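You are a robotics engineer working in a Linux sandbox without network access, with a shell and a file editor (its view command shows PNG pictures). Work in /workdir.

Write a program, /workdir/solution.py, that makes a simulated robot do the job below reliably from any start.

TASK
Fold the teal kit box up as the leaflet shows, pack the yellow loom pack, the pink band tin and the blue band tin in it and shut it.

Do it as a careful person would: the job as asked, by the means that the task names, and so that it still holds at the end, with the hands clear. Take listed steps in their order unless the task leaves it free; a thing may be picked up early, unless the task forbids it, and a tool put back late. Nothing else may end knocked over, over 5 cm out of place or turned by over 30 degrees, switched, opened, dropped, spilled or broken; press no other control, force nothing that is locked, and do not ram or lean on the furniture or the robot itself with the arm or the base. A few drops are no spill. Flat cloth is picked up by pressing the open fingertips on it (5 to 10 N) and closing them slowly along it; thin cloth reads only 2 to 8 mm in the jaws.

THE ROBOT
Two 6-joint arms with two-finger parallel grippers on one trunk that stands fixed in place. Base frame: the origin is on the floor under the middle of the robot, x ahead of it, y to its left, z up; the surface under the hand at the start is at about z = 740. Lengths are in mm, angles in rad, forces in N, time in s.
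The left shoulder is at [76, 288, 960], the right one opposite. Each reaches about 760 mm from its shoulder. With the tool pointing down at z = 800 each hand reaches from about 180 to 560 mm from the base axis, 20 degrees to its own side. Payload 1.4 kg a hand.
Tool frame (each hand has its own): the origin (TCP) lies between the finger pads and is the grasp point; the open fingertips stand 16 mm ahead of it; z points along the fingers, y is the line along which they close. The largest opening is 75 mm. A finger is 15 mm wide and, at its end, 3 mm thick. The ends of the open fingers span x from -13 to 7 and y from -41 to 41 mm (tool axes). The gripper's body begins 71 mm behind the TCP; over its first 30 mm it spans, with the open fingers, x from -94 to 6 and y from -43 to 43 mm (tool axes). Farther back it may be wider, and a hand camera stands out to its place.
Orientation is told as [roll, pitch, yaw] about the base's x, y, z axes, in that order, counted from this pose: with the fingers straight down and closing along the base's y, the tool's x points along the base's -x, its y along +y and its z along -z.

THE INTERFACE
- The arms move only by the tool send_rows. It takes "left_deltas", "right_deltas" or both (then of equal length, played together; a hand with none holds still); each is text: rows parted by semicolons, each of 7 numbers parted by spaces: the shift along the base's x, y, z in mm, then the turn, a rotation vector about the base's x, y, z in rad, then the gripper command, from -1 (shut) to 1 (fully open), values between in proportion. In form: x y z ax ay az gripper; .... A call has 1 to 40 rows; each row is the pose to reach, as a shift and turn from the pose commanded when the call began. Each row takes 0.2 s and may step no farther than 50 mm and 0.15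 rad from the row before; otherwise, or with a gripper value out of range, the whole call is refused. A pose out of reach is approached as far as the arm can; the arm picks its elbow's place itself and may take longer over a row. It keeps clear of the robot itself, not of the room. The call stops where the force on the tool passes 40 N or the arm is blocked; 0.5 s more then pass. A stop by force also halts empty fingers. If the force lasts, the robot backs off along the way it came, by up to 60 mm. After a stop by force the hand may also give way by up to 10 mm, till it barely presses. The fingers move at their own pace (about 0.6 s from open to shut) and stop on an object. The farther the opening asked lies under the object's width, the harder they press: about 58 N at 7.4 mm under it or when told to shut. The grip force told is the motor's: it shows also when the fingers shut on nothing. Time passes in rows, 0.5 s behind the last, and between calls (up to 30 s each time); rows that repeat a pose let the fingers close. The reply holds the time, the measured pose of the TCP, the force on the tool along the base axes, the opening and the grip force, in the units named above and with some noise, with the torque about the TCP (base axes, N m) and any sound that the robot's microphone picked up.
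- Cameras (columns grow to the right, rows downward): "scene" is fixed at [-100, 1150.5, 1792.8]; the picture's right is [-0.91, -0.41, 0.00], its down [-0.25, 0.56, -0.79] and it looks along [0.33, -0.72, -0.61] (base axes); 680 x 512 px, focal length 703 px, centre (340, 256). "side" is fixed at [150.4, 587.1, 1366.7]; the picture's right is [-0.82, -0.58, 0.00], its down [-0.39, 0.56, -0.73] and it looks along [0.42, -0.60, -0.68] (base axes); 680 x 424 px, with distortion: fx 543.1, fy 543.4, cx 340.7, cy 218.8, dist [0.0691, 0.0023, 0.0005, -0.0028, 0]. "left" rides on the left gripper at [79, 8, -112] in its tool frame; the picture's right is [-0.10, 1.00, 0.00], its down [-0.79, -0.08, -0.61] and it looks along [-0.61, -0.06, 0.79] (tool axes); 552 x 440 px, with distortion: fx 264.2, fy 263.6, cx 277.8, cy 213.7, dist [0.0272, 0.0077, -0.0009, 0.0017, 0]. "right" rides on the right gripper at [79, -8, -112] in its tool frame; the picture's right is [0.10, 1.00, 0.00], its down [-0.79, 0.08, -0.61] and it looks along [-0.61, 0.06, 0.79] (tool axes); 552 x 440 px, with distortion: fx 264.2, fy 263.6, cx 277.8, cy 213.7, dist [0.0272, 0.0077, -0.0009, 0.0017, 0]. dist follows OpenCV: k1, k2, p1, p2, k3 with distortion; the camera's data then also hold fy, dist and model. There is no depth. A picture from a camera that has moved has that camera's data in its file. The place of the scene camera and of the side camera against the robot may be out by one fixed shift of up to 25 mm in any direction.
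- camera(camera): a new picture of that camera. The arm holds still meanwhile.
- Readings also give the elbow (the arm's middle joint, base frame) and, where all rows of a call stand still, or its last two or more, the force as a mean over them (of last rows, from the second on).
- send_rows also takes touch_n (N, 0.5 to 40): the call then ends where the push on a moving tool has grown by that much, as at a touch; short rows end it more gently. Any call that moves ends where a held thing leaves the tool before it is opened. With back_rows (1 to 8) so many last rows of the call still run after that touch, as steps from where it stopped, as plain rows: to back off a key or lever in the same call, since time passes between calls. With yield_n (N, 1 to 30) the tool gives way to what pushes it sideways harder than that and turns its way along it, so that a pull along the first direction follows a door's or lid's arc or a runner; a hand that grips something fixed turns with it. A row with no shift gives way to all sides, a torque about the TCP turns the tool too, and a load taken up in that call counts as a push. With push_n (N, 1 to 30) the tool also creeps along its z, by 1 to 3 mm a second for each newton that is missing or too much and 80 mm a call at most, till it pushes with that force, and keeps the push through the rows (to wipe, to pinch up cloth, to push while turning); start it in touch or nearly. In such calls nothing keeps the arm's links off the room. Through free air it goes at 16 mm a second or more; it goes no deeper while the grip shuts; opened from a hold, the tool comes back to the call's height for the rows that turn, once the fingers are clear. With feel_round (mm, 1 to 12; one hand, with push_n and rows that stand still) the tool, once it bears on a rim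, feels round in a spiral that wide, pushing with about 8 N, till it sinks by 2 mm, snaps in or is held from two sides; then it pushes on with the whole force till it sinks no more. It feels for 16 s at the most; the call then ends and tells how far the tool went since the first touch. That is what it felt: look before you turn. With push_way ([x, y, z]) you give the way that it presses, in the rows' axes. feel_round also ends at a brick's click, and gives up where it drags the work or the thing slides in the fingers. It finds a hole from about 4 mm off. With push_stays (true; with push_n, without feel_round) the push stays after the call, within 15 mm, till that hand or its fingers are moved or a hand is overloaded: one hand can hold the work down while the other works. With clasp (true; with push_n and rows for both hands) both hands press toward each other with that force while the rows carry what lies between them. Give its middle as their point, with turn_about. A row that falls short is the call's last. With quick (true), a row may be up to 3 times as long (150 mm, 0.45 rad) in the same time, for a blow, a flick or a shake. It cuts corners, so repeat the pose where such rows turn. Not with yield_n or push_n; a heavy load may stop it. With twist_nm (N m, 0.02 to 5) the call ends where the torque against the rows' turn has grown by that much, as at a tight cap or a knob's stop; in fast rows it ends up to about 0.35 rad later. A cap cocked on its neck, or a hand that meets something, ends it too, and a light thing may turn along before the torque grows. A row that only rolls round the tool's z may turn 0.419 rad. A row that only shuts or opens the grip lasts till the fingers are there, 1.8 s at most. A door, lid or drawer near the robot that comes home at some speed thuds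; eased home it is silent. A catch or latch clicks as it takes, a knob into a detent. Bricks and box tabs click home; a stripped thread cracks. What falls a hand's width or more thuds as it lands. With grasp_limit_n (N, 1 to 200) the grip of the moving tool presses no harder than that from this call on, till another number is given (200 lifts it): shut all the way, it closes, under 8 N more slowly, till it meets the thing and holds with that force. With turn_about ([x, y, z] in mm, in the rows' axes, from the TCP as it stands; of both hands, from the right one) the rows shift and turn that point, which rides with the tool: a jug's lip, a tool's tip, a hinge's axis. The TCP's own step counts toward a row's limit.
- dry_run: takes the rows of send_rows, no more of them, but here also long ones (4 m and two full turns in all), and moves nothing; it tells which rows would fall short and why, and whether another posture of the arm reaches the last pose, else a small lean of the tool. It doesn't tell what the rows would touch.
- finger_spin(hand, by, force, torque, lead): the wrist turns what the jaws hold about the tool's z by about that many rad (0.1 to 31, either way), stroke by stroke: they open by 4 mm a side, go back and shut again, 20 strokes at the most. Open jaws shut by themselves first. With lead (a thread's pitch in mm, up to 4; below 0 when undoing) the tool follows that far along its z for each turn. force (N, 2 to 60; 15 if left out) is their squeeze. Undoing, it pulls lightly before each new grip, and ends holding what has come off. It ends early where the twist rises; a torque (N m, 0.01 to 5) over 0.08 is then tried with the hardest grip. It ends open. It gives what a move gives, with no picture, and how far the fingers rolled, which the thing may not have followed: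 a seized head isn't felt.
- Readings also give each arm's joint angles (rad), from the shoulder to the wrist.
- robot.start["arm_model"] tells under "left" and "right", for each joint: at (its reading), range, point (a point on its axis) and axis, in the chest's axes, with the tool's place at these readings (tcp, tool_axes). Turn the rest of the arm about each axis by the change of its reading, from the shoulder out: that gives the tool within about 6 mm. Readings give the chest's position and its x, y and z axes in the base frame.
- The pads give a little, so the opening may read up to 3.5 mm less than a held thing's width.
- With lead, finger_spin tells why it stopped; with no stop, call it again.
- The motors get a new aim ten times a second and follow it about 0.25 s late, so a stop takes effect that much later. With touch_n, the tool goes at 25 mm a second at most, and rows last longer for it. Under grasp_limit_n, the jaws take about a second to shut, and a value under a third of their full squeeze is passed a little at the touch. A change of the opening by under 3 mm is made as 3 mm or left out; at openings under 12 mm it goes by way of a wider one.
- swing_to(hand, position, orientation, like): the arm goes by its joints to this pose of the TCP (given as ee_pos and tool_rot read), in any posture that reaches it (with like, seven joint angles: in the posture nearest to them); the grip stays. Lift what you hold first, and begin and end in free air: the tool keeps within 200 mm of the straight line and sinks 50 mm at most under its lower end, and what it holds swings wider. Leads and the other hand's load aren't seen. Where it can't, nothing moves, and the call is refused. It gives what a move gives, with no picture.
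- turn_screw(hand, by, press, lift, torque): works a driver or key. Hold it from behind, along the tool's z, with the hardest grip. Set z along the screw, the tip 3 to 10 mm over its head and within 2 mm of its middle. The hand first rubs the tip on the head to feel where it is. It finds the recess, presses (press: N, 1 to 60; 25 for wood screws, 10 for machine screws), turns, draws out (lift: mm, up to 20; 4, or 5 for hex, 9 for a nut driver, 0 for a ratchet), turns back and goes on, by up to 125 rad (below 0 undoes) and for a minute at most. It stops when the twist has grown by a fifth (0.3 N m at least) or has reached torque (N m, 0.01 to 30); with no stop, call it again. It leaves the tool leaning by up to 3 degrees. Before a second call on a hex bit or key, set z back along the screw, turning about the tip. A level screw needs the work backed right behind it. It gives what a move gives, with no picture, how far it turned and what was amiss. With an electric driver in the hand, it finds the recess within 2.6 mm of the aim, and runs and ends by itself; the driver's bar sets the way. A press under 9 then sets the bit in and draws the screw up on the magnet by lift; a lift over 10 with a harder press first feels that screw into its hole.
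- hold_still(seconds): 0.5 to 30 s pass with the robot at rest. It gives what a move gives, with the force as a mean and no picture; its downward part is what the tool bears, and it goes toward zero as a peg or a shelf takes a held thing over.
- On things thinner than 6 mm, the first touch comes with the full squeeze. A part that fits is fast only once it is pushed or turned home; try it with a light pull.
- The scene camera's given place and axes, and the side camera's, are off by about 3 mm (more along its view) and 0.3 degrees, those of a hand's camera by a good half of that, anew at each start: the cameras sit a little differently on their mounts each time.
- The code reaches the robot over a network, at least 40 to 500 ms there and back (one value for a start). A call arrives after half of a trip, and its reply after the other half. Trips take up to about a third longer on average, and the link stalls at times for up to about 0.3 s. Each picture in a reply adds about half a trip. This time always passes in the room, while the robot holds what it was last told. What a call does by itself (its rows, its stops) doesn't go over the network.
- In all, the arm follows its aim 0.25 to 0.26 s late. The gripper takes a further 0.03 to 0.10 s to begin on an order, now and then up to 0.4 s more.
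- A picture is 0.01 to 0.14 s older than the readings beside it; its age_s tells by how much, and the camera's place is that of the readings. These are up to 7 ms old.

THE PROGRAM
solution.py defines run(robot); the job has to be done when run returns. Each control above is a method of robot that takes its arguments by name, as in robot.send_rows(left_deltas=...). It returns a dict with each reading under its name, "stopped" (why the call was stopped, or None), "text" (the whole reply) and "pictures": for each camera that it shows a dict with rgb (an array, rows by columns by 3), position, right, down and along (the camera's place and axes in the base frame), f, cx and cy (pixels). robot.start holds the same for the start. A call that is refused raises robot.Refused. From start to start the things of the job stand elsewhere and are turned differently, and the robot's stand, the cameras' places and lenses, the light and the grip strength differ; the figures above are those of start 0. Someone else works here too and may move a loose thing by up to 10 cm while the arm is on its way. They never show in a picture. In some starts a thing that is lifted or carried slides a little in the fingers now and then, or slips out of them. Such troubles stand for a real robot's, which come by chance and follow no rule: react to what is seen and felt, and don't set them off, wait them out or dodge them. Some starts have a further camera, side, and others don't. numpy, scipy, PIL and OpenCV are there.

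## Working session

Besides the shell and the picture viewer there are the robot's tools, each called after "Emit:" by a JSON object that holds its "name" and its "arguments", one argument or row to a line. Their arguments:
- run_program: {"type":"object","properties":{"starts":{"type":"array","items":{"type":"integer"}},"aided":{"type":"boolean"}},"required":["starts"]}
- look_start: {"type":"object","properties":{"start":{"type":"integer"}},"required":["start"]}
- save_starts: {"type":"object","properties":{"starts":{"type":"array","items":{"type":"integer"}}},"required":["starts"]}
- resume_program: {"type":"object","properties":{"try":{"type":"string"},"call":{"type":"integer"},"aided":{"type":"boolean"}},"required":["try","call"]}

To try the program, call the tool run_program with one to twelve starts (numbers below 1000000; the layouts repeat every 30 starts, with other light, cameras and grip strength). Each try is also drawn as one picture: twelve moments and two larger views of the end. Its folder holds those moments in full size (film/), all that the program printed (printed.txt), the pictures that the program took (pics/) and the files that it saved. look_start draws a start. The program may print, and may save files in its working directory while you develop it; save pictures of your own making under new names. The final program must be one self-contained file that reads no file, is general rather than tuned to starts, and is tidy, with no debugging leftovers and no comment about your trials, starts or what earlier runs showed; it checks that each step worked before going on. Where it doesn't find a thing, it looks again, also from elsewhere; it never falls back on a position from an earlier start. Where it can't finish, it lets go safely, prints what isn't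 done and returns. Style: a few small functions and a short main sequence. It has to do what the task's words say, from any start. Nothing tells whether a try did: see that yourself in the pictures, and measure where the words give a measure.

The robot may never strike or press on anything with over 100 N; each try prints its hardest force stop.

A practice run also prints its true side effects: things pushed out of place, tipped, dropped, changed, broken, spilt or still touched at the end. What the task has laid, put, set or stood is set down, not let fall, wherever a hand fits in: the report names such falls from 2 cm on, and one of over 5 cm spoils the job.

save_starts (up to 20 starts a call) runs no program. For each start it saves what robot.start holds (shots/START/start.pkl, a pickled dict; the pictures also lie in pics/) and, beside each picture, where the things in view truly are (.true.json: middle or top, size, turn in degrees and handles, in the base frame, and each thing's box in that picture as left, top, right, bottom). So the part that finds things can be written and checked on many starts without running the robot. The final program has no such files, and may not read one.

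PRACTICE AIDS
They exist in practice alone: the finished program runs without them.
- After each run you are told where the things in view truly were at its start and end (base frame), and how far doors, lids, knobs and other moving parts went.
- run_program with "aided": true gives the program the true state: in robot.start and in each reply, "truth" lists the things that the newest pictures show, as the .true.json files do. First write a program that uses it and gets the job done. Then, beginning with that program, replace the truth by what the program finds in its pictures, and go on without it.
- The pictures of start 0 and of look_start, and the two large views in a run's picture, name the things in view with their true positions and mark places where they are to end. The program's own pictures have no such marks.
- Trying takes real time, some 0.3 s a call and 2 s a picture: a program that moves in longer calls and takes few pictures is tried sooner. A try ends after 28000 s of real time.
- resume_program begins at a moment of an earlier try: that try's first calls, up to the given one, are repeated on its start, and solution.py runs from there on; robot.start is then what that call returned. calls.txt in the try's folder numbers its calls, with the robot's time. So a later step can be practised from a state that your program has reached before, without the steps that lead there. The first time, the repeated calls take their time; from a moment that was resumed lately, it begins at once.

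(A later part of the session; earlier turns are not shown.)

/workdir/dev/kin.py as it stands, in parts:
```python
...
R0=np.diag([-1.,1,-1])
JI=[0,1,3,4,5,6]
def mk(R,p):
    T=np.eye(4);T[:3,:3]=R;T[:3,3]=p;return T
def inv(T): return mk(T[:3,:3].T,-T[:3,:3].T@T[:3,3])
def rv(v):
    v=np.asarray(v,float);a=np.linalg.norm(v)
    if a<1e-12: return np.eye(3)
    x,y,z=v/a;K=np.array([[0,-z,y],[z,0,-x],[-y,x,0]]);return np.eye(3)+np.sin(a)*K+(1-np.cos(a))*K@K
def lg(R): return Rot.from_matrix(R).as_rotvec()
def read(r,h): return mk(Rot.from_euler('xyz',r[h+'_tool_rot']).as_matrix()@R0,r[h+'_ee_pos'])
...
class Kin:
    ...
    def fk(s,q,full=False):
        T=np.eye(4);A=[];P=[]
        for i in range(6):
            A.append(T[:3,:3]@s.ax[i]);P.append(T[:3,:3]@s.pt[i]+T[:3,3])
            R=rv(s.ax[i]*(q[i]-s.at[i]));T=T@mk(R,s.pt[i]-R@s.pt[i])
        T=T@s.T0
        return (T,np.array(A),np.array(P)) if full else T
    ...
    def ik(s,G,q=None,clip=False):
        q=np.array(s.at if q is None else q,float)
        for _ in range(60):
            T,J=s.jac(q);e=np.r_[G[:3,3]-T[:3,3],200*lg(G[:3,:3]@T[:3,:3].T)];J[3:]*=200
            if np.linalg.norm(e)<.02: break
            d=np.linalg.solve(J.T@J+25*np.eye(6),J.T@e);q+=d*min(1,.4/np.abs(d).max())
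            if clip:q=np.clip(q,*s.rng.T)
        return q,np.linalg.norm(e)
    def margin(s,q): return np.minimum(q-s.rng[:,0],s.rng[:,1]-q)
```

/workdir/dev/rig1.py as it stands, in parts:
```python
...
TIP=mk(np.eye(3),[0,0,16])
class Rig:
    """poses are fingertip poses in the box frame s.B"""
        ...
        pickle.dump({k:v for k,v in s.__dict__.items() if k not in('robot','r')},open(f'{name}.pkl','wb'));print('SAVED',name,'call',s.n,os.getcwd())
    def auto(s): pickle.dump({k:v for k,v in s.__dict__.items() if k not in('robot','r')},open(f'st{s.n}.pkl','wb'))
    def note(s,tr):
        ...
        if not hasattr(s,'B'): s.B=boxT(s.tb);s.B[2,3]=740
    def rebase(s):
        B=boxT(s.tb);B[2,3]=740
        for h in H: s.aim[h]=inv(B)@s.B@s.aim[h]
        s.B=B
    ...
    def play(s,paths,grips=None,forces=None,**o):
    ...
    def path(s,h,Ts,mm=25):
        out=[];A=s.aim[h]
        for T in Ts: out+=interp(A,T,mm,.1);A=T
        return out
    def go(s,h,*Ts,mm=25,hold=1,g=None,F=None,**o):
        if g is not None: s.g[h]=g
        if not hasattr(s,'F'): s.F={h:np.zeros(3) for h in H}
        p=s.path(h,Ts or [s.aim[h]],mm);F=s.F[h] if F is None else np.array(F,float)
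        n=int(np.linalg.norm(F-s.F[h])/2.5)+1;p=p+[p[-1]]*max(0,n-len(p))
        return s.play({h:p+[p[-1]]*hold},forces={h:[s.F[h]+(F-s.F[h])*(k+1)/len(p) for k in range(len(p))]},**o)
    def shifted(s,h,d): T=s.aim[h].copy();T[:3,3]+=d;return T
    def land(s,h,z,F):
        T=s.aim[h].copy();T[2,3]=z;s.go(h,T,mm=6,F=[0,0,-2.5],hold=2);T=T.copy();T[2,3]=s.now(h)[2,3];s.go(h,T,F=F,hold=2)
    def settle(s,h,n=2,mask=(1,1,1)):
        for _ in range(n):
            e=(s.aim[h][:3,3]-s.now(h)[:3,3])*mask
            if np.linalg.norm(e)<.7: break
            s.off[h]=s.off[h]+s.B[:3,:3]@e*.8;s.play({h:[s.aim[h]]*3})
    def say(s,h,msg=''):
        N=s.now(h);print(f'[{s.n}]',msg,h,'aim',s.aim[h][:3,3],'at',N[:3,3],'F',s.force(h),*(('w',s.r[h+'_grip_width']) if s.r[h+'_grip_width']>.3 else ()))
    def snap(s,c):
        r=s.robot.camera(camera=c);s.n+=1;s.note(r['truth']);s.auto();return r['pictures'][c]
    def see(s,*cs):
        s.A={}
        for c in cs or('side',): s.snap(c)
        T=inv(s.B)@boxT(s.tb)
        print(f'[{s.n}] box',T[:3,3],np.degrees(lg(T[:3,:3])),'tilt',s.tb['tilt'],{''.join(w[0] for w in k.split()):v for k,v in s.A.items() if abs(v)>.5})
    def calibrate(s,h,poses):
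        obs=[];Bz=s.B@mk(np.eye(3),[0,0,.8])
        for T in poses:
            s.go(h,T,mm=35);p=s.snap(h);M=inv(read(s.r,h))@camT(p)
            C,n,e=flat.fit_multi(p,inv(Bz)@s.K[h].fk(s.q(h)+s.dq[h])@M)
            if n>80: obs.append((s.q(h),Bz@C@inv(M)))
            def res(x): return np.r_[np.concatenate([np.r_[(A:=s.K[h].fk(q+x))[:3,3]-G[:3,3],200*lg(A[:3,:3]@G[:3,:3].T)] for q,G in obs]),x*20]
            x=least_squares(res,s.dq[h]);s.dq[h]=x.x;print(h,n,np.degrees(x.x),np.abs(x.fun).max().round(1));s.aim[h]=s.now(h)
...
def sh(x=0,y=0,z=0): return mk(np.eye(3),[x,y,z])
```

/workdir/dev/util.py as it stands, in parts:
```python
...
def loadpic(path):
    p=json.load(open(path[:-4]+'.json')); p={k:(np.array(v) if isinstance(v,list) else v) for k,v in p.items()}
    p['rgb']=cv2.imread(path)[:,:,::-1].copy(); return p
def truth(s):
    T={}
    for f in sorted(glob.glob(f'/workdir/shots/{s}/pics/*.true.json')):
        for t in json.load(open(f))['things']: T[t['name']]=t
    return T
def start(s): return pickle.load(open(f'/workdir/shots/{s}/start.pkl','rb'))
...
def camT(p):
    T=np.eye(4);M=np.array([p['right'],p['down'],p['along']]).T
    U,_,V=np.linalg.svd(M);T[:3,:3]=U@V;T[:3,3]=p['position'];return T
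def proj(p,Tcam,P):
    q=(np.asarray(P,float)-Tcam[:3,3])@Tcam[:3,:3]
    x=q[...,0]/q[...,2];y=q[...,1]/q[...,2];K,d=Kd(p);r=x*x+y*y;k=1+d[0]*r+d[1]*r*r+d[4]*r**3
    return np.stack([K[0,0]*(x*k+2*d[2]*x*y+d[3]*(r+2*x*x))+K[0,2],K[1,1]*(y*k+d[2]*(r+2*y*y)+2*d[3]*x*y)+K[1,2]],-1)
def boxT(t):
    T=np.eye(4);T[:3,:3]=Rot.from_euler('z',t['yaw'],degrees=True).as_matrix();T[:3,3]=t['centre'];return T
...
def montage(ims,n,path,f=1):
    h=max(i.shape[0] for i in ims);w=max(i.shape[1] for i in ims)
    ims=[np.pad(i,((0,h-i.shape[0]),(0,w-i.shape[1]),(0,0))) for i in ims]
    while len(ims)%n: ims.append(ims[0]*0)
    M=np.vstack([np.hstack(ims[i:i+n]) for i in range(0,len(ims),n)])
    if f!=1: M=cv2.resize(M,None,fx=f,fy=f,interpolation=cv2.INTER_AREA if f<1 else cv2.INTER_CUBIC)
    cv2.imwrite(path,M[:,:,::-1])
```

View /workdir/pics/a.png

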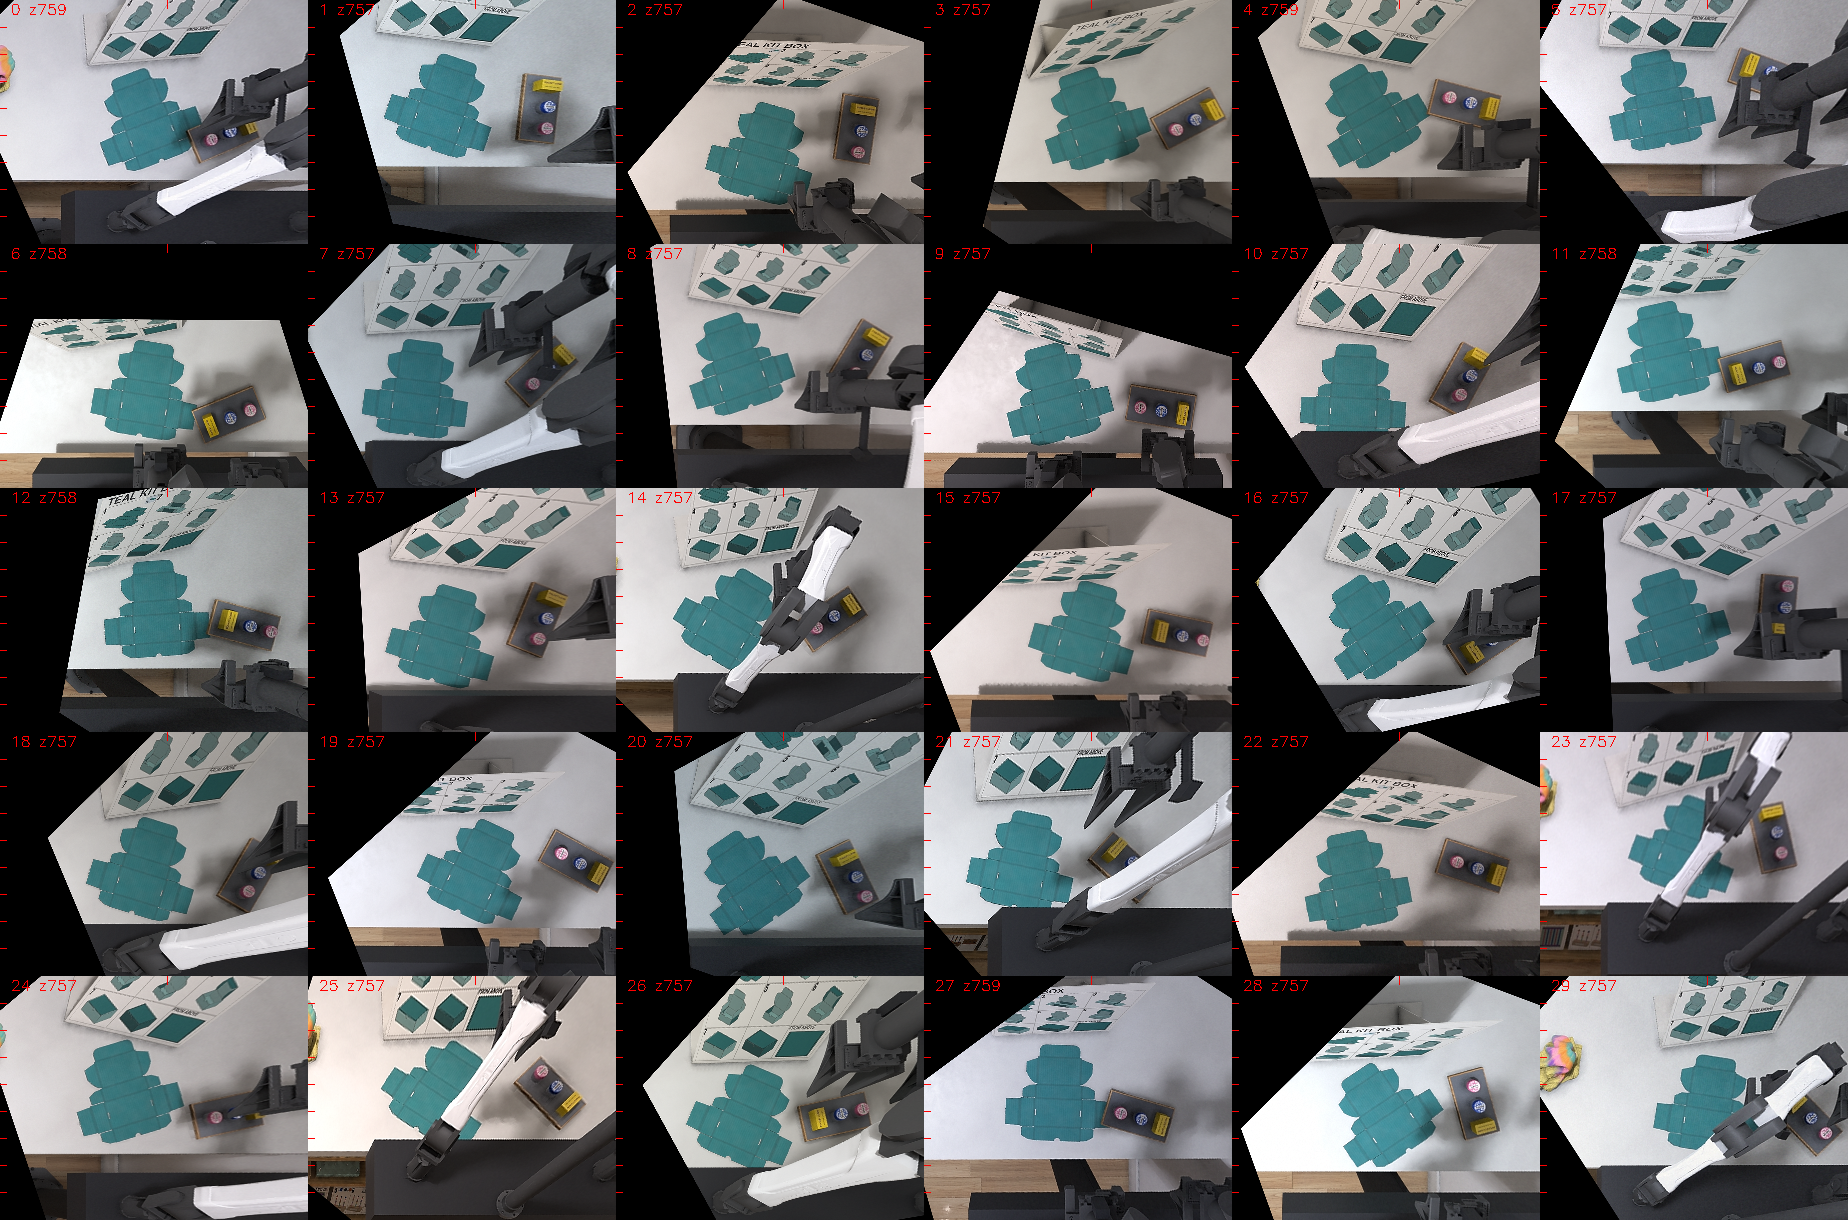

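```bash
cd /workdir; python3 - <<'E'
import sys;sys.path.insert(0,'dev')
from util import *
import os
for s in range(30):
    o=[]
    for c in('scene','side'):
        f=f'shots/{s}/pics/000_{c}.json'
        o.append(np.round(json.load(open(f))['position']).astype(int).tolist() if os.path.exists(f) else None)
    print(s,o,end=' | ')
E
```

```text
0 [[-100, 1150, 1793], [150, 587, 1367]] | 1 [[318, 773, 1317], [173, 1414, 1678]] | 2 [[722, 439, 1483], [-34, 786, 1725]] | 3 [[637, 756, 1653], [91, 419, 1431]] | 4 [[265, 628, 1490], [122, 1167, 1992]] | 5 [[152, 590, 1482], [955, 675, 1792]] | 6 [[780, 41, 1586], [-148, 823, 1634]] | 7 [[90, 679, 1492], [797, 499, 1492]] | 8 [[371, 597, 1531], [873, -447, 1584]] | 9 [[794, -143, 1584], [235, 471, 1583]] | 10 [[-23, 698, 1334], [783, 289, 1562]] | 11 [[639, 504, 1540], [-235, 733, 2127]] | 12 [[509, 573, 1440], [-319, 987, 1849]] | 13 [[289, 748, 1322], [811, -406, 1387]] | 14 [[-339, 758, 2185], [618, 538, 1579]] | 15 [[755, 385, 1507], [-27, 756, 1748]] | 16 [[117, 597, 1422], [31, 848, 2202]] | 17 [[373, 683, 1399], [355, 1360, 1734]] | 18 [[82, 629, 1326], [758, -455, 1453]] | 19 [[774, 268, 1559], [73, 646, 1821]] | 20 [[362, 744, 1353], [731, -396, 1524]] | 21 [[-296, 914, 1514], [480, 823, 1345]] | 22 [[738, 423, 1490], [-65, 929, 2141]] | 23 [[-828, 958, 2285], [572, 428, 1601]] | 24 [[146, 1062, 1499], [893, 856, 1665]] | 25 [[-677, 854, 1745], [47, 618, 1361]] | 26 [[58, 609, 1413], [773, -116, 1533]] | 27 [[809, 330, 1582], [-22, 607, 1855]] | 28 [[802, 417, 1456], [133, 540, 1488]] | 29 [[-153, 750, 2125], [771, 443, 1389]] | 
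```

```bash
cd /workdir; cat > dev/body.py <<'E'
import numpy as np,cv2
from kin import *
from util import proj,camT
from scipy.spatial import ConvexHull
def boxp(x,y,z): return np.array([[a,b,c] for a in x for b in y for c in z],float)
def cyl(a,b,r,n=10):
    a,b=np.array(a,float),np.array(b,float);d=(b-a)/np.linalg.norm(b-a);u=np.cross(d,[.3,.5,.8]);u/=np.linalg.norm(u);v=np.cross(d,u)
    c=r*(np.cos(t:=np.arange(n)*2*np.pi/n)[:,None]*u+np.sin(t)[:,None]*v);return np.vstack([a+c,b+c])
def hand(w,side):
    out={}
    for s in(1,-1):
        F=np.vstack([boxp((-5,6),(0,3),(16,)),boxp((-45,6),(0,22),(-60,)),boxp((-45,6),(0,22),(-71,))]);F[:,1]=(F[:,1]+w/2)*s;out['f%d'%s]=F
    out['palm']=boxp((-94,6),(-43,43),(-71,-101))
    out['motor']=cyl((-44,0,-100),(-44,0,-150),33)
    out['rod']=cyl((-15,0,-112),(80,8*side,-116),7)
    out['cam']=boxp((68,96),(8*side-12,8*side+12),(-128,-104))
    return out
def draw(im,p,C,parts,col):
    for V in parts:
        uv=proj(p,C,V).astype(np.float32);cv2.polylines(im,[(cv2.convexHull(uv)*16).astype(np.int32)],True,col,1,cv2.LINE_AA,4)
def tf(T,V): return V@T[:3,:3].T+T[:3,3]
E
python3 - <<'E'
import sys;sys.path.insert(0,'/workdir/dev')
from util import *
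from body import *
np.set_printoptions(precision=1,suppress=True)
S=start(19);K=Kin(S['arm_model']['left']);T,A,P=K.fk(K.at,True)
print(np.degrees(K.at),np.degrees(K.rng).T);print(P,A);print(tf(inv(T),P))
ims=[]
for s,c,h in((13,'side','left'),(18,'side','left'),(20,'side','left'),(26,'side','left'),(8,'side','left'),(10,'side','left')):
    S=start(s);p=loadpic(f'shots/{s}/pics/000_{c}.png');T=read(S,h)
    f=3;im=cv2.resize(p['rgb'],None,fx=f,fy=f,interpolation=cv2.INTER_CUBIC);im=(255*(im/255.)**.6).astype(np.uint8);q=dict(p);q.update(f=p['f']*f,fy=p.get('fy',p['f'])*f,cx=p['cx']*f+1,cy=p['cy']*f+1)
    K=Kin(S['arm_model'][h]);_,A,P=K.fk(K.at,True)
    draw(im,q,camT(p),[tf(T,V) for V in hand(75,1).values()],(255,255,0))
    for a,b in zip(A,P): draw(im,q,camT(p),[np.array([b-a*20,b+a*20,b+a*20+.1])],(255,0,0))
    u=proj(q,camT(p),tf(T,np.array([[-20,0,-120.]])))[0];ims.append(cv2.getRectSubPix(im,(560,560),tuple(map(float,u))))
montage(ims,3,'pics/a.png')
E
```

```text
[49.  26.8 77.6 76.3 90.4 48.8] [[-148.  -88.    2.  -88.    2. -118.]
 [ 173.  118.  175.   88.  178.  118.]]
[[  60.   300.   919.1]
 [  73.1  284.9  960. ]
 [ 151.2  194.9 1195.6]
 [ 316.6    4.5 1192.5]
 [ 341.9  -24.5 1118. ]
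 [ 315.9    5.8 1083.3]] [[ 0.   0.  -1. ]
 [ 0.8  0.7  0. ]
 [ 0.8  0.7  0. ]
 [ 0.8  0.7  0. ]
 [ 0.7 -0.8 -0. ]
 [ 0.  -0.   1. ]]
[[ 212.3  290.8   38.4]
 [ 199.3  276.4   -2.8]
 [ 121.8  190.1 -240. ]
 [ -44.2    0.3 -240.3]
 [ -69.9  -29.7 -166.3]
 [ -44.    -0.  -131.1]]
```

View /workdir/pics/a.png

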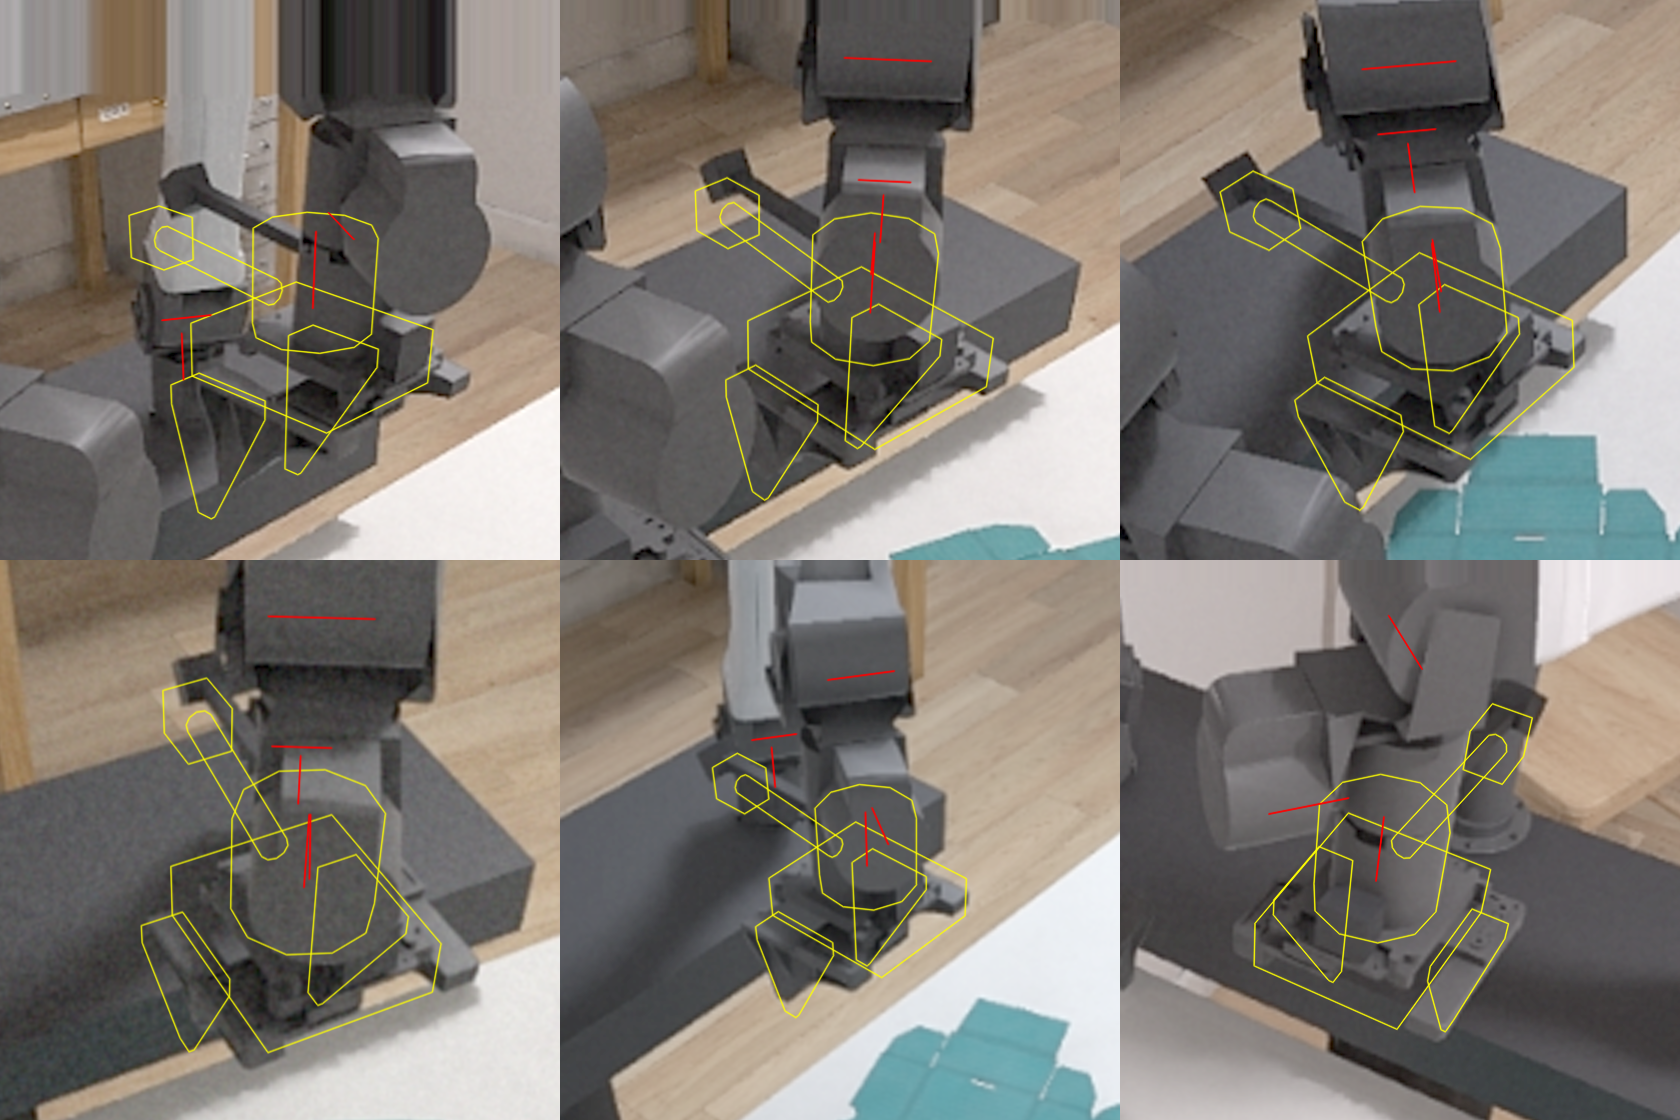

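```bash
cd /workdir; cat >> dev/body.py <<'E'
def line(a,b,r,n): return np.c_[np.linspace(a,b,n),np.linspace(*(r if np.ndim(r) else (r,r)),n)]
def spheres(K,q,w,side):
    T,A,P=K.fk(q,True);S=[]
    for s in(1,-1):
        S+=[line((0,s*(w/2+1.5),13),(-5,s*(w/2+10),-62),(4,11),6),line((-8,s*(w/2+3),0),(-38,s*(w/2+10),-62),(5,11),5)]
    S+=[line((x,-30,-86),(x,30,-86),15,4) for x in(-9,-32,-56,-79)]
    S+=[line((-44,0,-115),(-44,0,-175),33,3),line((-10,0,-135),(78,8*side,-125),8,6),[[83,8*side,-122,18]]]
    S=np.vstack(S);S[:,:3]=tf(T,S[:,:3]);c=tf(T,np.array([-44,0,-166.]))
    return np.vstack([S,line(c+A[4]*40,c+A[4]*72,36,2),line(P[3]-A[3]*15,P[3]+A[3]*15,38,2),line(P[3],P[2],33,7),line(P[2],P[1],35,7)])
def gap(a,b): return (np.linalg.norm(a[:,None,:3]-b[None,:,:3],axis=2)-a[:,3:]-b[:,3]).min()
def beam(a,x=150,z0=850,z1=900):
    a=a[:-4];return (np.hypot(np.maximum(a[:,0]-x,0),np.maximum(np.maximum(z0-a[:,2],a[:,2]-z1),0))-a[:,3]).min()
E
cat > solution.py <<'E'
import sys;sys.path.insert(0,'/workdir/dev')
from rig1 import *
import body
def run(robot):
    g=Rig(robot);rng=np.random.default_rng(0);B=g.B=mk(rv([0,0,-np.pi/2]),[370,60,740])
    g.play({'left':g.path('left',[P(-200,0,150,-20,0,-20)],40),'right':g.path('right',[P(200,0,150,20,0,20)],40)},{'left':[-1],'right':[-1]})
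    g.play({h:[g.aim[h]]*2 for h in H});out=[]
    def row(h,T):
        T=B@T@inv(TIP);C=g.cmd[h];return ' '.join('%.4f'%v for v in[*(T[:3,3]-C[:3,3]),*lg(T[:3,:3]@C[:3,:3].T),-1])
    def q(h,T):
        q,e=g.K[h].ik(B@T@inv(TIP),g.q(h));return q if e<1 and g.K[h].margin(q).min()>.03 else None
    while len(out)<260:
        T={h:P(s*rng.uniform(0,110),rng.uniform(-60,60),rng.uniform(0,60),s*rng.uniform(-30,100),rng.uniform(-10,45),s*rng.uniform(-10,50)) for h,s in zip(H,(-1,1))}
        one=len(out)>=200
        if one: T['right']=g.aim['right'];T['left'][:3,3]=rng.uniform(-150,100),rng.uniform(-220,-60),rng.uniform(0,60)
        Q={h:q(h,T[h]) for h in H}
        if any(v is None for v in Q.values()): continue
        S={h:body.spheres(g.K[h],Q[h],0,s) for h,s in zip(H,(1,-1))}
        d=body.beam(S['left']) if one else body.gap(S['left'],S['right'])
        if not -25<d<45: continue
        r=robot.dry_run(**{h+'_deltas':row(h,T[h]) for h in H});out.append((one,d,Q,r['text']))
    pickle.dump(out,open('dry.pkl','wb'))
E
```

```text
(no output)
```

Emit:
{"name": "run_program", "arguments": {
  "starts": [19],
  "aided": true
}}

```text
start 19: the program crashed; ended at 0 s after 1 calls; force stops 0; side effects: none; picture: runs/017_start19/film.png
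truly, at the start (base frame, mm): teal kit box middle [334.0, 22.0, 741.0], turned -115.0 degrees; yellow loom pack middle [396.0, -427.0, 758.0], turned 152.0 degrees; teal kit box inside top [338.0, 20.0, 742.0], turned -115.0 degrees; pink band tin middle [467.0, -295.0, 757.0], turned 152.0 degrees; blue band tin middle [431.0, -361.0, 757.0], turned 152.0 degrees; teal kit box front wall middle [266.0, 53.0, 741.0], turned to 0.0 degrees (shut 90.0, open 0.0); teal kit box right front ear middle [223.0, -43.0, 741.0], turned to -0.0 degrees (shut 90.0, open 0.0); teal kit box right outer wall middle [288.0, -79.0, 741.0], turned to -0.0 degrees (shut 90.0, open 0.0); teal kit box right wall top middle [277.0, -104.0, 741.0], turned to -0.0 degrees (shut 90.0, open 0.0); teal kit box right inner wall middle [265.0, -128.0, 741.0], turned to -0.0 degrees (shut 90.0, open 0.0); teal kit box right back ear middle [358.0, -105.0, 741.0], turned to 0.0 degrees (shut 90.0, open 0.0); teal kit box back wall middle [403.0, -10.0, 741.0], turned to -0.0 degrees (shut 90.0, open 0.0); teal kit box left front ear middle [311.0, 149.0, 741.0], turned to -0.0 degrees (shut 90.0, open 0.0); teal kit box left outer wall middle [381.0, 123.0, 741.0], turned to -0.0 degrees (shut 90.0, open 0.0); party goods board middle [431.0, -361.0, 744.0], turned 152.0 degrees; teal kit box left wall top middle [392.0, 148.0, 741.0], turned to -0.0 degrees (shut 90.0, open 0.0)
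truly, at the end (base frame, mm): teal kit box middle [334.0, 22.0, 741.0], turned -115.0 degrees; yellow loom pack middle [396.0, -427.0, 758.0], turned 152.0 degrees; teal kit box inside top [338.0, 20.0, 742.0], turned -115.0 degrees; pink band tin middle [467.0, -295.0, 757.0], turned 152.0 degrees; blue band tin middle [431.0, -361.0, 757.0], turned 152.0 degrees; teal kit box front wall middle [266.0, 53.0, 741.0], turned to 0.0 degrees (shut 90.0, open 0.0); teal kit box right front ear middle [223.0, -43.0, 741.0], turned to -0.0 degrees (shut 90.0, open 0.0); teal kit box right outer wall middle [288.0, -79.0, 741.0], turned to -0.0 degrees (shut 90.0, open 0.0); teal kit box right wall top middle [277.0, -104.0, 741.0], turned to -0.0 degrees (shut 90.0, open 0.0); teal kit box right inner wall middle [265.0, -128.0, 741.0], turned to -0.0 degrees (shut 90.0, open 0.0); teal kit box right back ear middle [358.0, -105.0, 741.0], turned to 0.0 degrees (shut 90.0, open 0.0); teal kit box back wall middle [403.0, -10.0, 741.0], turned to -0.0 degrees (shut 90.0, open 0.0); teal kit box left front ear middle [311.0, 149.0, 741.0], turned to -0.0 degrees (shut 90.0, open 0.0); teal kit box left outer wall middle [381.0, 123.0, 741.0], turned to -0.0 degrees (shut 90.0, open 0.0); party goods board middle [431.0, -361.0, 744.0], turned 152.0 degrees; teal kit box left wall top middle [392.0, 148.0, 741.0], turned to -0.0 degrees (shut 90.0, open 0.0)
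truly, parts that move: teal kit box front wall turns from 90 (shut) to 0 (open) degrees: 0 at the start, 0 to 0 on the way, 0 at the end; teal kit box right front ear turns from 90 (shut) to 0 (open) degrees: -0 at the start, -0 to -0 on the way, -0 at the end; teal kit box right outer wall turns from 90 (shut) to 0 (open) degrees: -0 at the start, -0 to -0 on the way, -0 at the end; teal kit box right wall top turns from 90 (shut) to 0 (open) degrees: -0 at the start, -0 to -0 on the way, -0 at the end; teal kit box right inner wall turns from 90 (shut) to 0 (open) degrees: -0 at the start, -0 to -0 on the way, -0 at the end; teal kit box right back ear turns from 90 (shut) to 0 (open) degrees: 0 at the start, 0 to 0 on the way, 0 at the end; teal kit box back wall turns from 90 (shut) to 0 (open) degrees: -0 at the start, -0 to -0 on the way, -0 at the end; teal kit box left front ear turns from 90 (shut) to 0 (open) degrees: -0 at the start, -0 to -0 on the way, -0 at the end
Traceback (most recent call last):
  File "solution.py", line 6, in run
    g.play({'left':g.path('left',[P(-200,0,150,-20,0,-20)],40),'right':g.path('right',[P(200,0,150,20,0,20)],40)},{'left':[-1],'right':[-1]})
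    ~~~~~~^^^^^^^^^^^^^^^^^^^^^^^^^^^^^^^^^^^^^^^^^^^^^^^^^^^^^^^^^^^^^^^^^^^^^^^^^^^^^^^^^^^^^^^^^^^^^^^^^^^^^^^^^^^^^^^^^^^^^^^^^^^^^^^^^^^
  File "/workdir/dev/rig1.py", line 59, in play
    s.r=s.robot.send_rows(**kw,**o);s.n+=1
        ~~~~~~~~~~~~~~~~~^^^^^^^^^^
Refused: row 1 steps farther than a row can; nothing moved
```

```bash
cd /workdir; python3 - <<'E'
import pickle,glob,numpy as np
o=pickle.load(open(sorted(glob.glob('runs/*/dry.pkl'))[-1],'rb'))
for one in(0,1):
    L=sorted([(d,'meet the other' in t,"robot's body" in t,'short' in t and 'meet' not in t and 'no row' not in t.lower()) for k,d,Q,t in o if k==one])
    print(' '.join(f"{d:.0f}{'A' if a else ''}{'B' if b else ''}" for d,a,b,c in L))
print(o[0][3]);print(o[-1][3])
E
```

```text
Traceback (most recent call last):
  File "<stdin>", line 2, in <module>
IndexError: list index out of range
```

```bash
cd /workdir; python3 - <<'E'
s=open('dev/rig1.py').read()
s=s.replace("""    def rebase(s):
        B=boxT(s.tb);B[2,3]=740
""","""    def rebase(s,B=None):
        if B is None: B=boxT(s.tb);B[2,3]=740
""")
open('dev/rig1.py','w').write(s)
s=open('solution.py').read()
s=s.replace("B=g.B=mk(rv([0,0,-np.pi/2]),[370,60,740])","B=mk(rv([0,0,-np.pi/2]),[370,60,740]);g.rebase(B)")
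open('solution.py','w').write(s)
E
cat > dev/fake.py <<'E'
"""python3 dev/fake.py START [run call]: kinematic check of solution.py"""
import sys,os,pickle,glob;sys.path.insert(0,'/workdir/dev')
from kin import *
import body,util
H=('left','right')
class Fake:
    fake=True
    class Refused(Exception): pass
    def __init__(s,n,st=None):
        S=util.start(n);s.K={h:Kin(S['arm_model'][h]) for h in H};s.T={h:read(S,h) for h in H};s.q={h:s.K[h].at for h in H};s.w={h:75 for h in H};s.n=0;s.t=0
        s.truth=list(util.truth(n).values());s.dq={h:np.zeros(6) for h in H}
        if st:
            s.T=dict(st['cmd']);s.n=st['n'];s.truth=[st['tb']];s.w={h:(st['g'][h]+1)*37.5 for h in H};s.dq=st['dq']
            s.q={h:s.K[h].ik(s.T[h],st.get('qq',s.q)[h])[0] for h in H}
        s.start={**S,**s.out()}
    def out(s):
        o=dict(stopped=None,text='clock',truth=s.truth,clock=s.t)
        for h in H:
            j=np.zeros(7);j[JI]=s.q[h]
            o.update({h+'_ee_pos':s.T[h][:3,3],h+'_tool_rot':Rot.from_matrix(s.T[h][:3,:3]@R0).as_euler('xyz'),h+'_joint angles':j,h+'_wrist_force':np.zeros(3),h+'_ft_torque':np.zeros(3),h+'_grip_width':s.w[h],h+'_finger_force':0})
        return o
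    def send_rows(s,**k):
        R={h:np.array([r.split() for r in k[h+'_deltas'].split(';')],float) for h in H if h+'_deltas' in k};C=dict(s.T);s.n+=1;m=[999,999,999]
        for i in range(len(next(iter(R.values())))):
            s.t+=.2
            for h in R:
                r=R[h][i];T=mk(rv(r[3:6])@C[h][:3,:3],C[h][:3,3]+r[:3])
                assert np.linalg.norm(T[:3,3]-s.T[h][:3,3])<50 and np.linalg.norm(lg(T[:3,:3]@s.T[h][:3,:3].T))<.15,('step',s.n,i)
                s.T[h]=T;s.q[h]=s.K[h].ik(T,s.q[h])[0];s.w[h]=(r[6]+1)*37.5
            S=[body.spheres(s.K[h],s.q[h],s.w[h],d) for h,d in zip(H,(1,-1))]
            m=np.minimum(m,[body.gap(*S),min(map(body.beam,S)),min((a[22:,2]-a[22:,3]).min() for a in S)-740])
        s.t+=.7
        if (m<[15,15,8]).any(): print(f'   #{s.n} arms {m[0]:.0f} beam {m[1]:.0f} table {m[2]:.0f}')
        return s.out()
    def camera(s,camera): s.n+=1;return dict(truth=s.truth,pictures={camera:None})
    def hold_still(s,seconds): s.n+=1;return s.out()
if __name__=='__main__':
    import runpy
    st=pickle.load(open(glob.glob(f'/workdir/runs/{int(sys.argv[2]):03d}*')[0]+f'/st{sys.argv[3]}.pkl','rb')) if len(sys.argv)>2 else None
    os.makedirs('/tmp/fk',exist_ok=True);os.chdir('/tmp/fk');r=Fake(int(sys.argv[1]),st)
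    runpy.run_path('/workdir/solution.py')['run'](r);print('ok',r.n,'calls',round(r.t),'s')
E
python3 - <<'E'
s=open('/workdir/dev/rig1.py').read()
s=s.replace("    def auto(s): pickle","    def auto(s): s.qq={h:s.q(h) for h in H};pickle")
s=s.replace("            s.go(h,T,mm=35);p=s.snap(h);M","            s.go(h,T,mm=35);p=s.snap(h)\n            if p is None: continue\n            M")
s=s.replace("    def say(s,h,msg=''):\n","    def say(s,h,msg=''):\n        if getattr(type(s.robot),'fake',0): return\n")
s=s.replace("        T=inv(s.B)@boxT(s.tb)\n","        if getattr(type(s.robot),'fake',0): return\n        T=inv(s.B)@boxT(s.tb)\n")
open('/workdir/dev/rig1.py','w').write(s)
E
python3 dev/fake.py 19 2>&1 | tail -3
```

```text
    r=robot.dry_run(**{h+'_deltas':row(h,T[h]) for h in H});out.append((one,d,Q,r['text']))
      ^^^^^^^^^^^^^
AttributeError: 'Fake' object has no attribute 'dry_run'
```

Emit:
{"name": "run_program", "arguments": {
  "starts": [19],
  "aided": true
}}

```text
start 19: the program ran to its end; ended at 30 s after 262 calls; force stops 0; side effects: none; picture: runs/018_start19/film.png
truly, at the start (base frame, mm): teal kit box middle [334.0, 22.0, 741.0], turned -115.0 degrees; yellow loom pack middle [396.0, -427.0, 758.0], turned 152.0 degrees; teal kit box inside top [338.0, 20.0, 742.0], turned -115.0 degrees; pink band tin middle [467.0, -295.0, 757.0], turned 152.0 degrees; blue band tin middle [431.0, -361.0, 757.0], turned 152.0 degrees; teal kit box front wall middle [266.0, 53.0, 741.0], turned to 0.0 degrees (shut 90.0, open 0.0); teal kit box right front ear middle [223.0, -43.0, 741.0], turned to -0.0 degrees (shut 90.0, open 0.0); teal kit box right outer wall middle [288.0, -79.0, 741.0], turned to -0.0 degrees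 (shut 90.0, open 0.0); teal kit box right wall top middle [277.0, -104.0, 741.0], turned to -0.0 degrees (shut 90.0, open 0.0); teal kit box right inner wall middle [265.0, -128.0, 741.0], turned to -0.0 degrees (shut 90.0, open 0.0); teal kit box right back ear middle [358.0, -105.0, 741.0], turned to 0.0 degrees (shut 90.0, open 0.0); teal kit box back wall middle [403.0, -10.0, 741.0], turned to -0.0 degrees (shut 90.0, open 0.0); teal kit box left front ear middle [311.0, 149.0, 741.0], turned to -0.0 degrees (shut 90.0, open 0.0); teal kit box left outer wall middle [381.0, 123.0, 741.0], turned to -0.0 degrees (shut 90.0, open 0.0); party goods board middle [431.0, -361.0, 744.0], turned 152.0 degrees; teal kit box left wall top middle [392.0, 148.0, 741.0], turned to -0.0 degrees (shut 90.0, open 0.0)
truly, at the end (base frame, mm): teal kit box middle [334.0, 22.0, 741.0], turned -115.0 degrees; yellow loom pack middle [396.0, -427.0, 758.0], turned 152.0 degrees; teal kit box inside top [338.0, 20.0, 742.0], turned -115.0 degrees; pink band tin middle [467.0, -295.0, 757.0], turned 152.0 degrees; blue band tin middle [431.0, -361.0, 757.0], turned 152.0 degrees; teal kit box right back ear middle [358.0, -105.0, 741.0], turned to 0.0 degrees (shut 90.0, open 0.0); teal kit box right lid wing middle [433.0, -129.0, 741.0], turned to 0.0 degrees (shut 90.0, open 0.0); teal kit box left inner wall middle [403.0, 172.0, 741.0], turned to -0.0 degrees (shut 90.0, open 0.0); teal kit box left wall top middle [392.0, 148.0, 741.0], turned to -0.0 degrees (shut 90.0, open 0.0); teal kit box right wall top middle [277.0, -104.0, 741.0], turned to -0.0 degrees (shut 90.0, open 0.0); teal kit box right inner wall middle [265.0, -128.0, 741.0], turned to -0.0 degrees (shut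 90.0, open 0.0); teal kit box right outer wall middle [288.0, -79.0, 741.0], turned to -0.0 degrees (shut 90.0, open 0.0); teal kit box left front ear middle [311.0, 149.0, 741.0], turned to -0.0 degrees (shut 90.0, open 0.0); teal kit box left outer wall middle [381.0, 123.0, 741.0], turned to -0.0 degrees (shut 90.0, open 0.0); teal kit box back wall middle [403.0, -10.0, 741.0], turned to -0.0 degrees (shut 90.0, open 0.0); teal kit box lid middle [471.0, -41.0, 741.0], turned to -0.0 degrees (shut 90.0, open 0.0)
truly, parts that move: teal kit box front wall turns from 90 (shut) to 0 (open) degrees: 0 at the start, 0 to 0 on the way, 0 at the end; teal kit box right front ear turns from 90 (shut) to 0 (open) degrees: -0 at the start, -0 to -0 on the way, -0 at the end; teal kit box right outer wall turns from 90 (shut) to 0 (open) degrees: -0 at the start, -0 to -0 on the way, -0 at the end; teal kit box right wall top turns from 90 (shut) to 0 (open) degrees: -0 at the start, -0 to -0 on the way, -0 at the end; teal kit box right inner wall turns from 90 (shut) to 0 (open) degrees: -0 at the start, -0 to -0 on the way, -0 at the end; teal kit box right back ear turns from 90 (shut) to 0 (open) degrees: 0 at the start, 0 to 0 on the way, 0 at the end; teal kit box back wall turns from 90 (shut) to 0 (open) degrees: -0 at the start, -0 to -0 on the way, -0 at the end; teal kit box left front ear turns from 90 (shut) to 0 (open) degrees: -0 at the start, -0 to -0 on the way, -0 at the end
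```

```bash
cd /workdir; python3 - <<'E'
import pickle,glob,numpy as np
o=pickle.load(open(sorted(glob.glob('runs/*/dry.pkl'))[-1],'rb'))
for one in(0,1):
    L=sorted([(d,'meet the other' in t,"robot's body" in t) for k,d,Q,t in o if k==one])
    print(' '.join(f"{d:.0f}{'A' if a else ''}{'B' if b else ''}" for d,a,b in L))
print(o[0][3]);print(o[-1][3])
E
```

```text
-25A -24 -24A -23A -23A -22A -22A -21A -20A -20A -19A -19A -19A -18A -18A -18A -18 -16A -16A -15A -15A -15A -13 -13A -13A -13 -12A -11A -11A -11 -10A -10 -9B -8A -8 -8A -7A -7A -7 -7A -5 -5 -5 -5A -4A -4A -4 -4 -3 -3 -2 -2A -1A -1B -1 -1A -1 -0 -0 0 1 2A 2 2 2 3 3 3 3A 4A 5A 5 5A 6B 6 6 7A 7A 8 8 9A 10 10 11 11 11 11A 12B 12 12 12 12A 12 13 13 13 13 14 14 14 15 15 15 15A 15 16 16 18A 18 18 18 18 19 19 19 19 19 19 20 21 21 21 21 22 22 22 22A 22A 22 23 23 23 24 24 25 25 26A 26 27 27 27 28 29 29 29A 29 29 29 30 30 30 30 31 31A 31 32 32 32 33 33 33 33 34 34 34 34 34 34 36 37 37B 37 37 38 38 38 39 39 39 39 39 40 40 40 40 40 40 41 41 42 42 42 42 43 43 44 45 45 45 45
-21B -18 -18 -18 -18B -18B -18B -18B -18B -18B -18B -18B -18B -18B -18B -18B -18B -18B -18B -16B -16B -16 -15B -15B -13B -12B -11B -10B -10B -9B -8B -6B -5B -5B -5 -2 -0 0B 1B 6B 8B 9B 10B 12B 13 15 15 15 17 17 18 19 24 32 34 34 34 40 43 44
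right hand would fall short: row 1 (row 1: the arm would meet the other arm; short by 6.0 mm and 0.035 rad; another posture of the arm reaches the last pose)
every row is in reach
```

```bash
cd /workdir; sed -i 's/(m<\[15,15,8\])/(m<[25,18,8])/' dev/fake.py; cat > dev/steps.py <<'E'
from rig1 import *
HN={-1:'left',1:'right'}
def ry(a): return mk(rv([0,np.radians(a),0]),[0,0,0])
def park(s): return P(s*230,-20,170,s*30,10,s*15)
def lean(s,x,y,z,pitch=38,yaw=85): return P(x,y,z,s*yaw,pitch,0)
def grip(w): return w/37.5-1
def setup(g):
    g.play({HN[s]:g.path(HN[s],[P(s*260,0,190,s*20,0,0)],40) for s in HN})
    for s in HN:
        g.calibrate(HN[s],[P(s*40,40,130,0,10,0),P(s*90,20,100,s*60,25,0),P(s*60,-10,80,s*10,10,s*35)]);g.go(HN[s],park(s),mm=40)
def drag(g,s,B):
    h=HN[s];g.go(h,P(0,0,40),g=1,mm=35);g.land(h,0,[0,0,-12]);z=g.aim[h][2,3]
    g.go(h,inv(g.B)@B@P(0,0,z),mm=12);g.say(h,'drag');g.go(h,F=[0,0,0]);g.go(h,g.shifted(h,[0,0,60]),park(s),mm=35);g.see('scene');g.rebase()
def hold(g,s,x,y,**k):
    h=HN[s];g.go(h,lean(s,x,y,90,**k),g=-1,mm=35);g.go(h,lean(s,x,y,12,**k));g.settle(h);g.land(h,2,[0,0,-14]);g.say(h,'hold')
def unhold(g,s):
    h=HN[s];g.go(h,F=[0,0,0],hold=0);g.go(h,g.shifted(h,[0,0,90]),park(s),mm=35)
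def edge(g,s,x,y,w=75,pitch=0):
    """two strokes at the edge x; ends pushing on it at table level"""
    h=HN[s];p=lambda u,z,r=3:P(s*u,y,z,0,pitch,s*r)@sh(0,s*w/2)
    g.go(h,p(x+8,70),g=grip(w),mm=35)
    for k in range(2):
        g.go(h,p(x+6,10),F=[0,0,0])
        if k==0: g.settle(h)
        g.land(h,p(0,0)[2,3],[0,0,-1.5]);z=g.aim[h][2,3]-p(0,0)[2,3]
        g.go(h,p(x,z),F=[-4*s,0,-1.5],mm=3,hold=1);g.go(h,F=[-4*s,0,0],hold=0)
        if k==0: g.go(h,p(x-.5,z+9),F=[-4*s,0,.5],mm=5,hold=0);g.go(h,p(x+11,z+9),F=[0,0,0],hold=0)
    g.go(h,p(x-.5,z+10),F=[-4*s,0,.5],mm=6,hold=0)
    return p,z
def ear_up(g,s,t):
    h=HN[s];p,z=edge(g,s,129.8,t*71)
    g.go(h,*[p(83.3+46.5*np.cos(a),z+46.5*np.sin(a)) for a in(.5,.8,1.05)],F=[-s,0,0],mm=8);g.say(h,'ear');g.see(h)
    g.go(h,p(125,25),p(150,25),F=[0,0,0],mm=8);g.see(h)
def wall(g,s,t):
    h=HN[s];R=ry(0 if t>0 else -20);p=lambda x,y,z:P(s*x,t*y,z,0,0,s*55)@R
    g.go(h,g.shifted(h,[s*10,0,40]));g.go(h,p(150,78,50),g=-1);g.go(h,p(145,78,6));g.settle(h)
    g.go(h,p(93,78,5),p(91,79,16),p(66,79,13),mm=10);g.say(h,'under');g.see(h,'scene')
    A=[p(66,68,24),p(66,56,30),p(66,42,30),p(66,30,22),p(66,25,10)]
    g.go(h,*A[:3],mm=8);g.say(h,'up');g.see('scene')
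    g.go(h,*A[3:],mm=8);g.go(h,p(66,24,6),F=[0,0,-5],hold=2);g.say(h,'flat');g.see('scene')
    g.go(h,A[-1],F=[0,0,0],hold=0);g.go(h,*A[-2::-1],p(66,75,30),p(150,85,50),mm=10);g.see(h,'scene')
def ear(g,s,t):
    h=HN[s];p=lambda x,y,z=18:lean(s,s*x,t*y,z)
    g.go(h,p(135,72,90),g=-1,mm=35);g.go(h,p(118,70));g.settle(h)
    A=[p(83.3+30*np.cos(a)+8*np.sin(a),51-30*np.sin(a)+5*np.cos(a)) for a in np.radians([0,30,60,90,120,150,180])]
    g.go(h,*A,mm=10);g.say(h,'ear');g.see(h,'scene')
    g.go(h,*A[-2:2:-1],p(108,25),mm=10);g.see(h);g.go(h,p(125,25,90))
E
cat > solution.py <<'E'
import sys;sys.path.insert(0,'/workdir/dev')
from steps import *
def run(robot):
    g=Rig(robot);setup(g)
    B=mk(rv([0,0,-np.pi/2]),[355,80,740]);drag(g,-1,B)
    if getattr(type(robot),'fake',0): g.rebase(B)
    hold(g,1,45,-25);ear_up(g,-1,1);wall(g,-1,1)
E
python3 dev/fake.py 19 2>&1 | tail -20
```

```text
   #13 arms 226 beam 15 table 132
ok 59 calls 90 s
```

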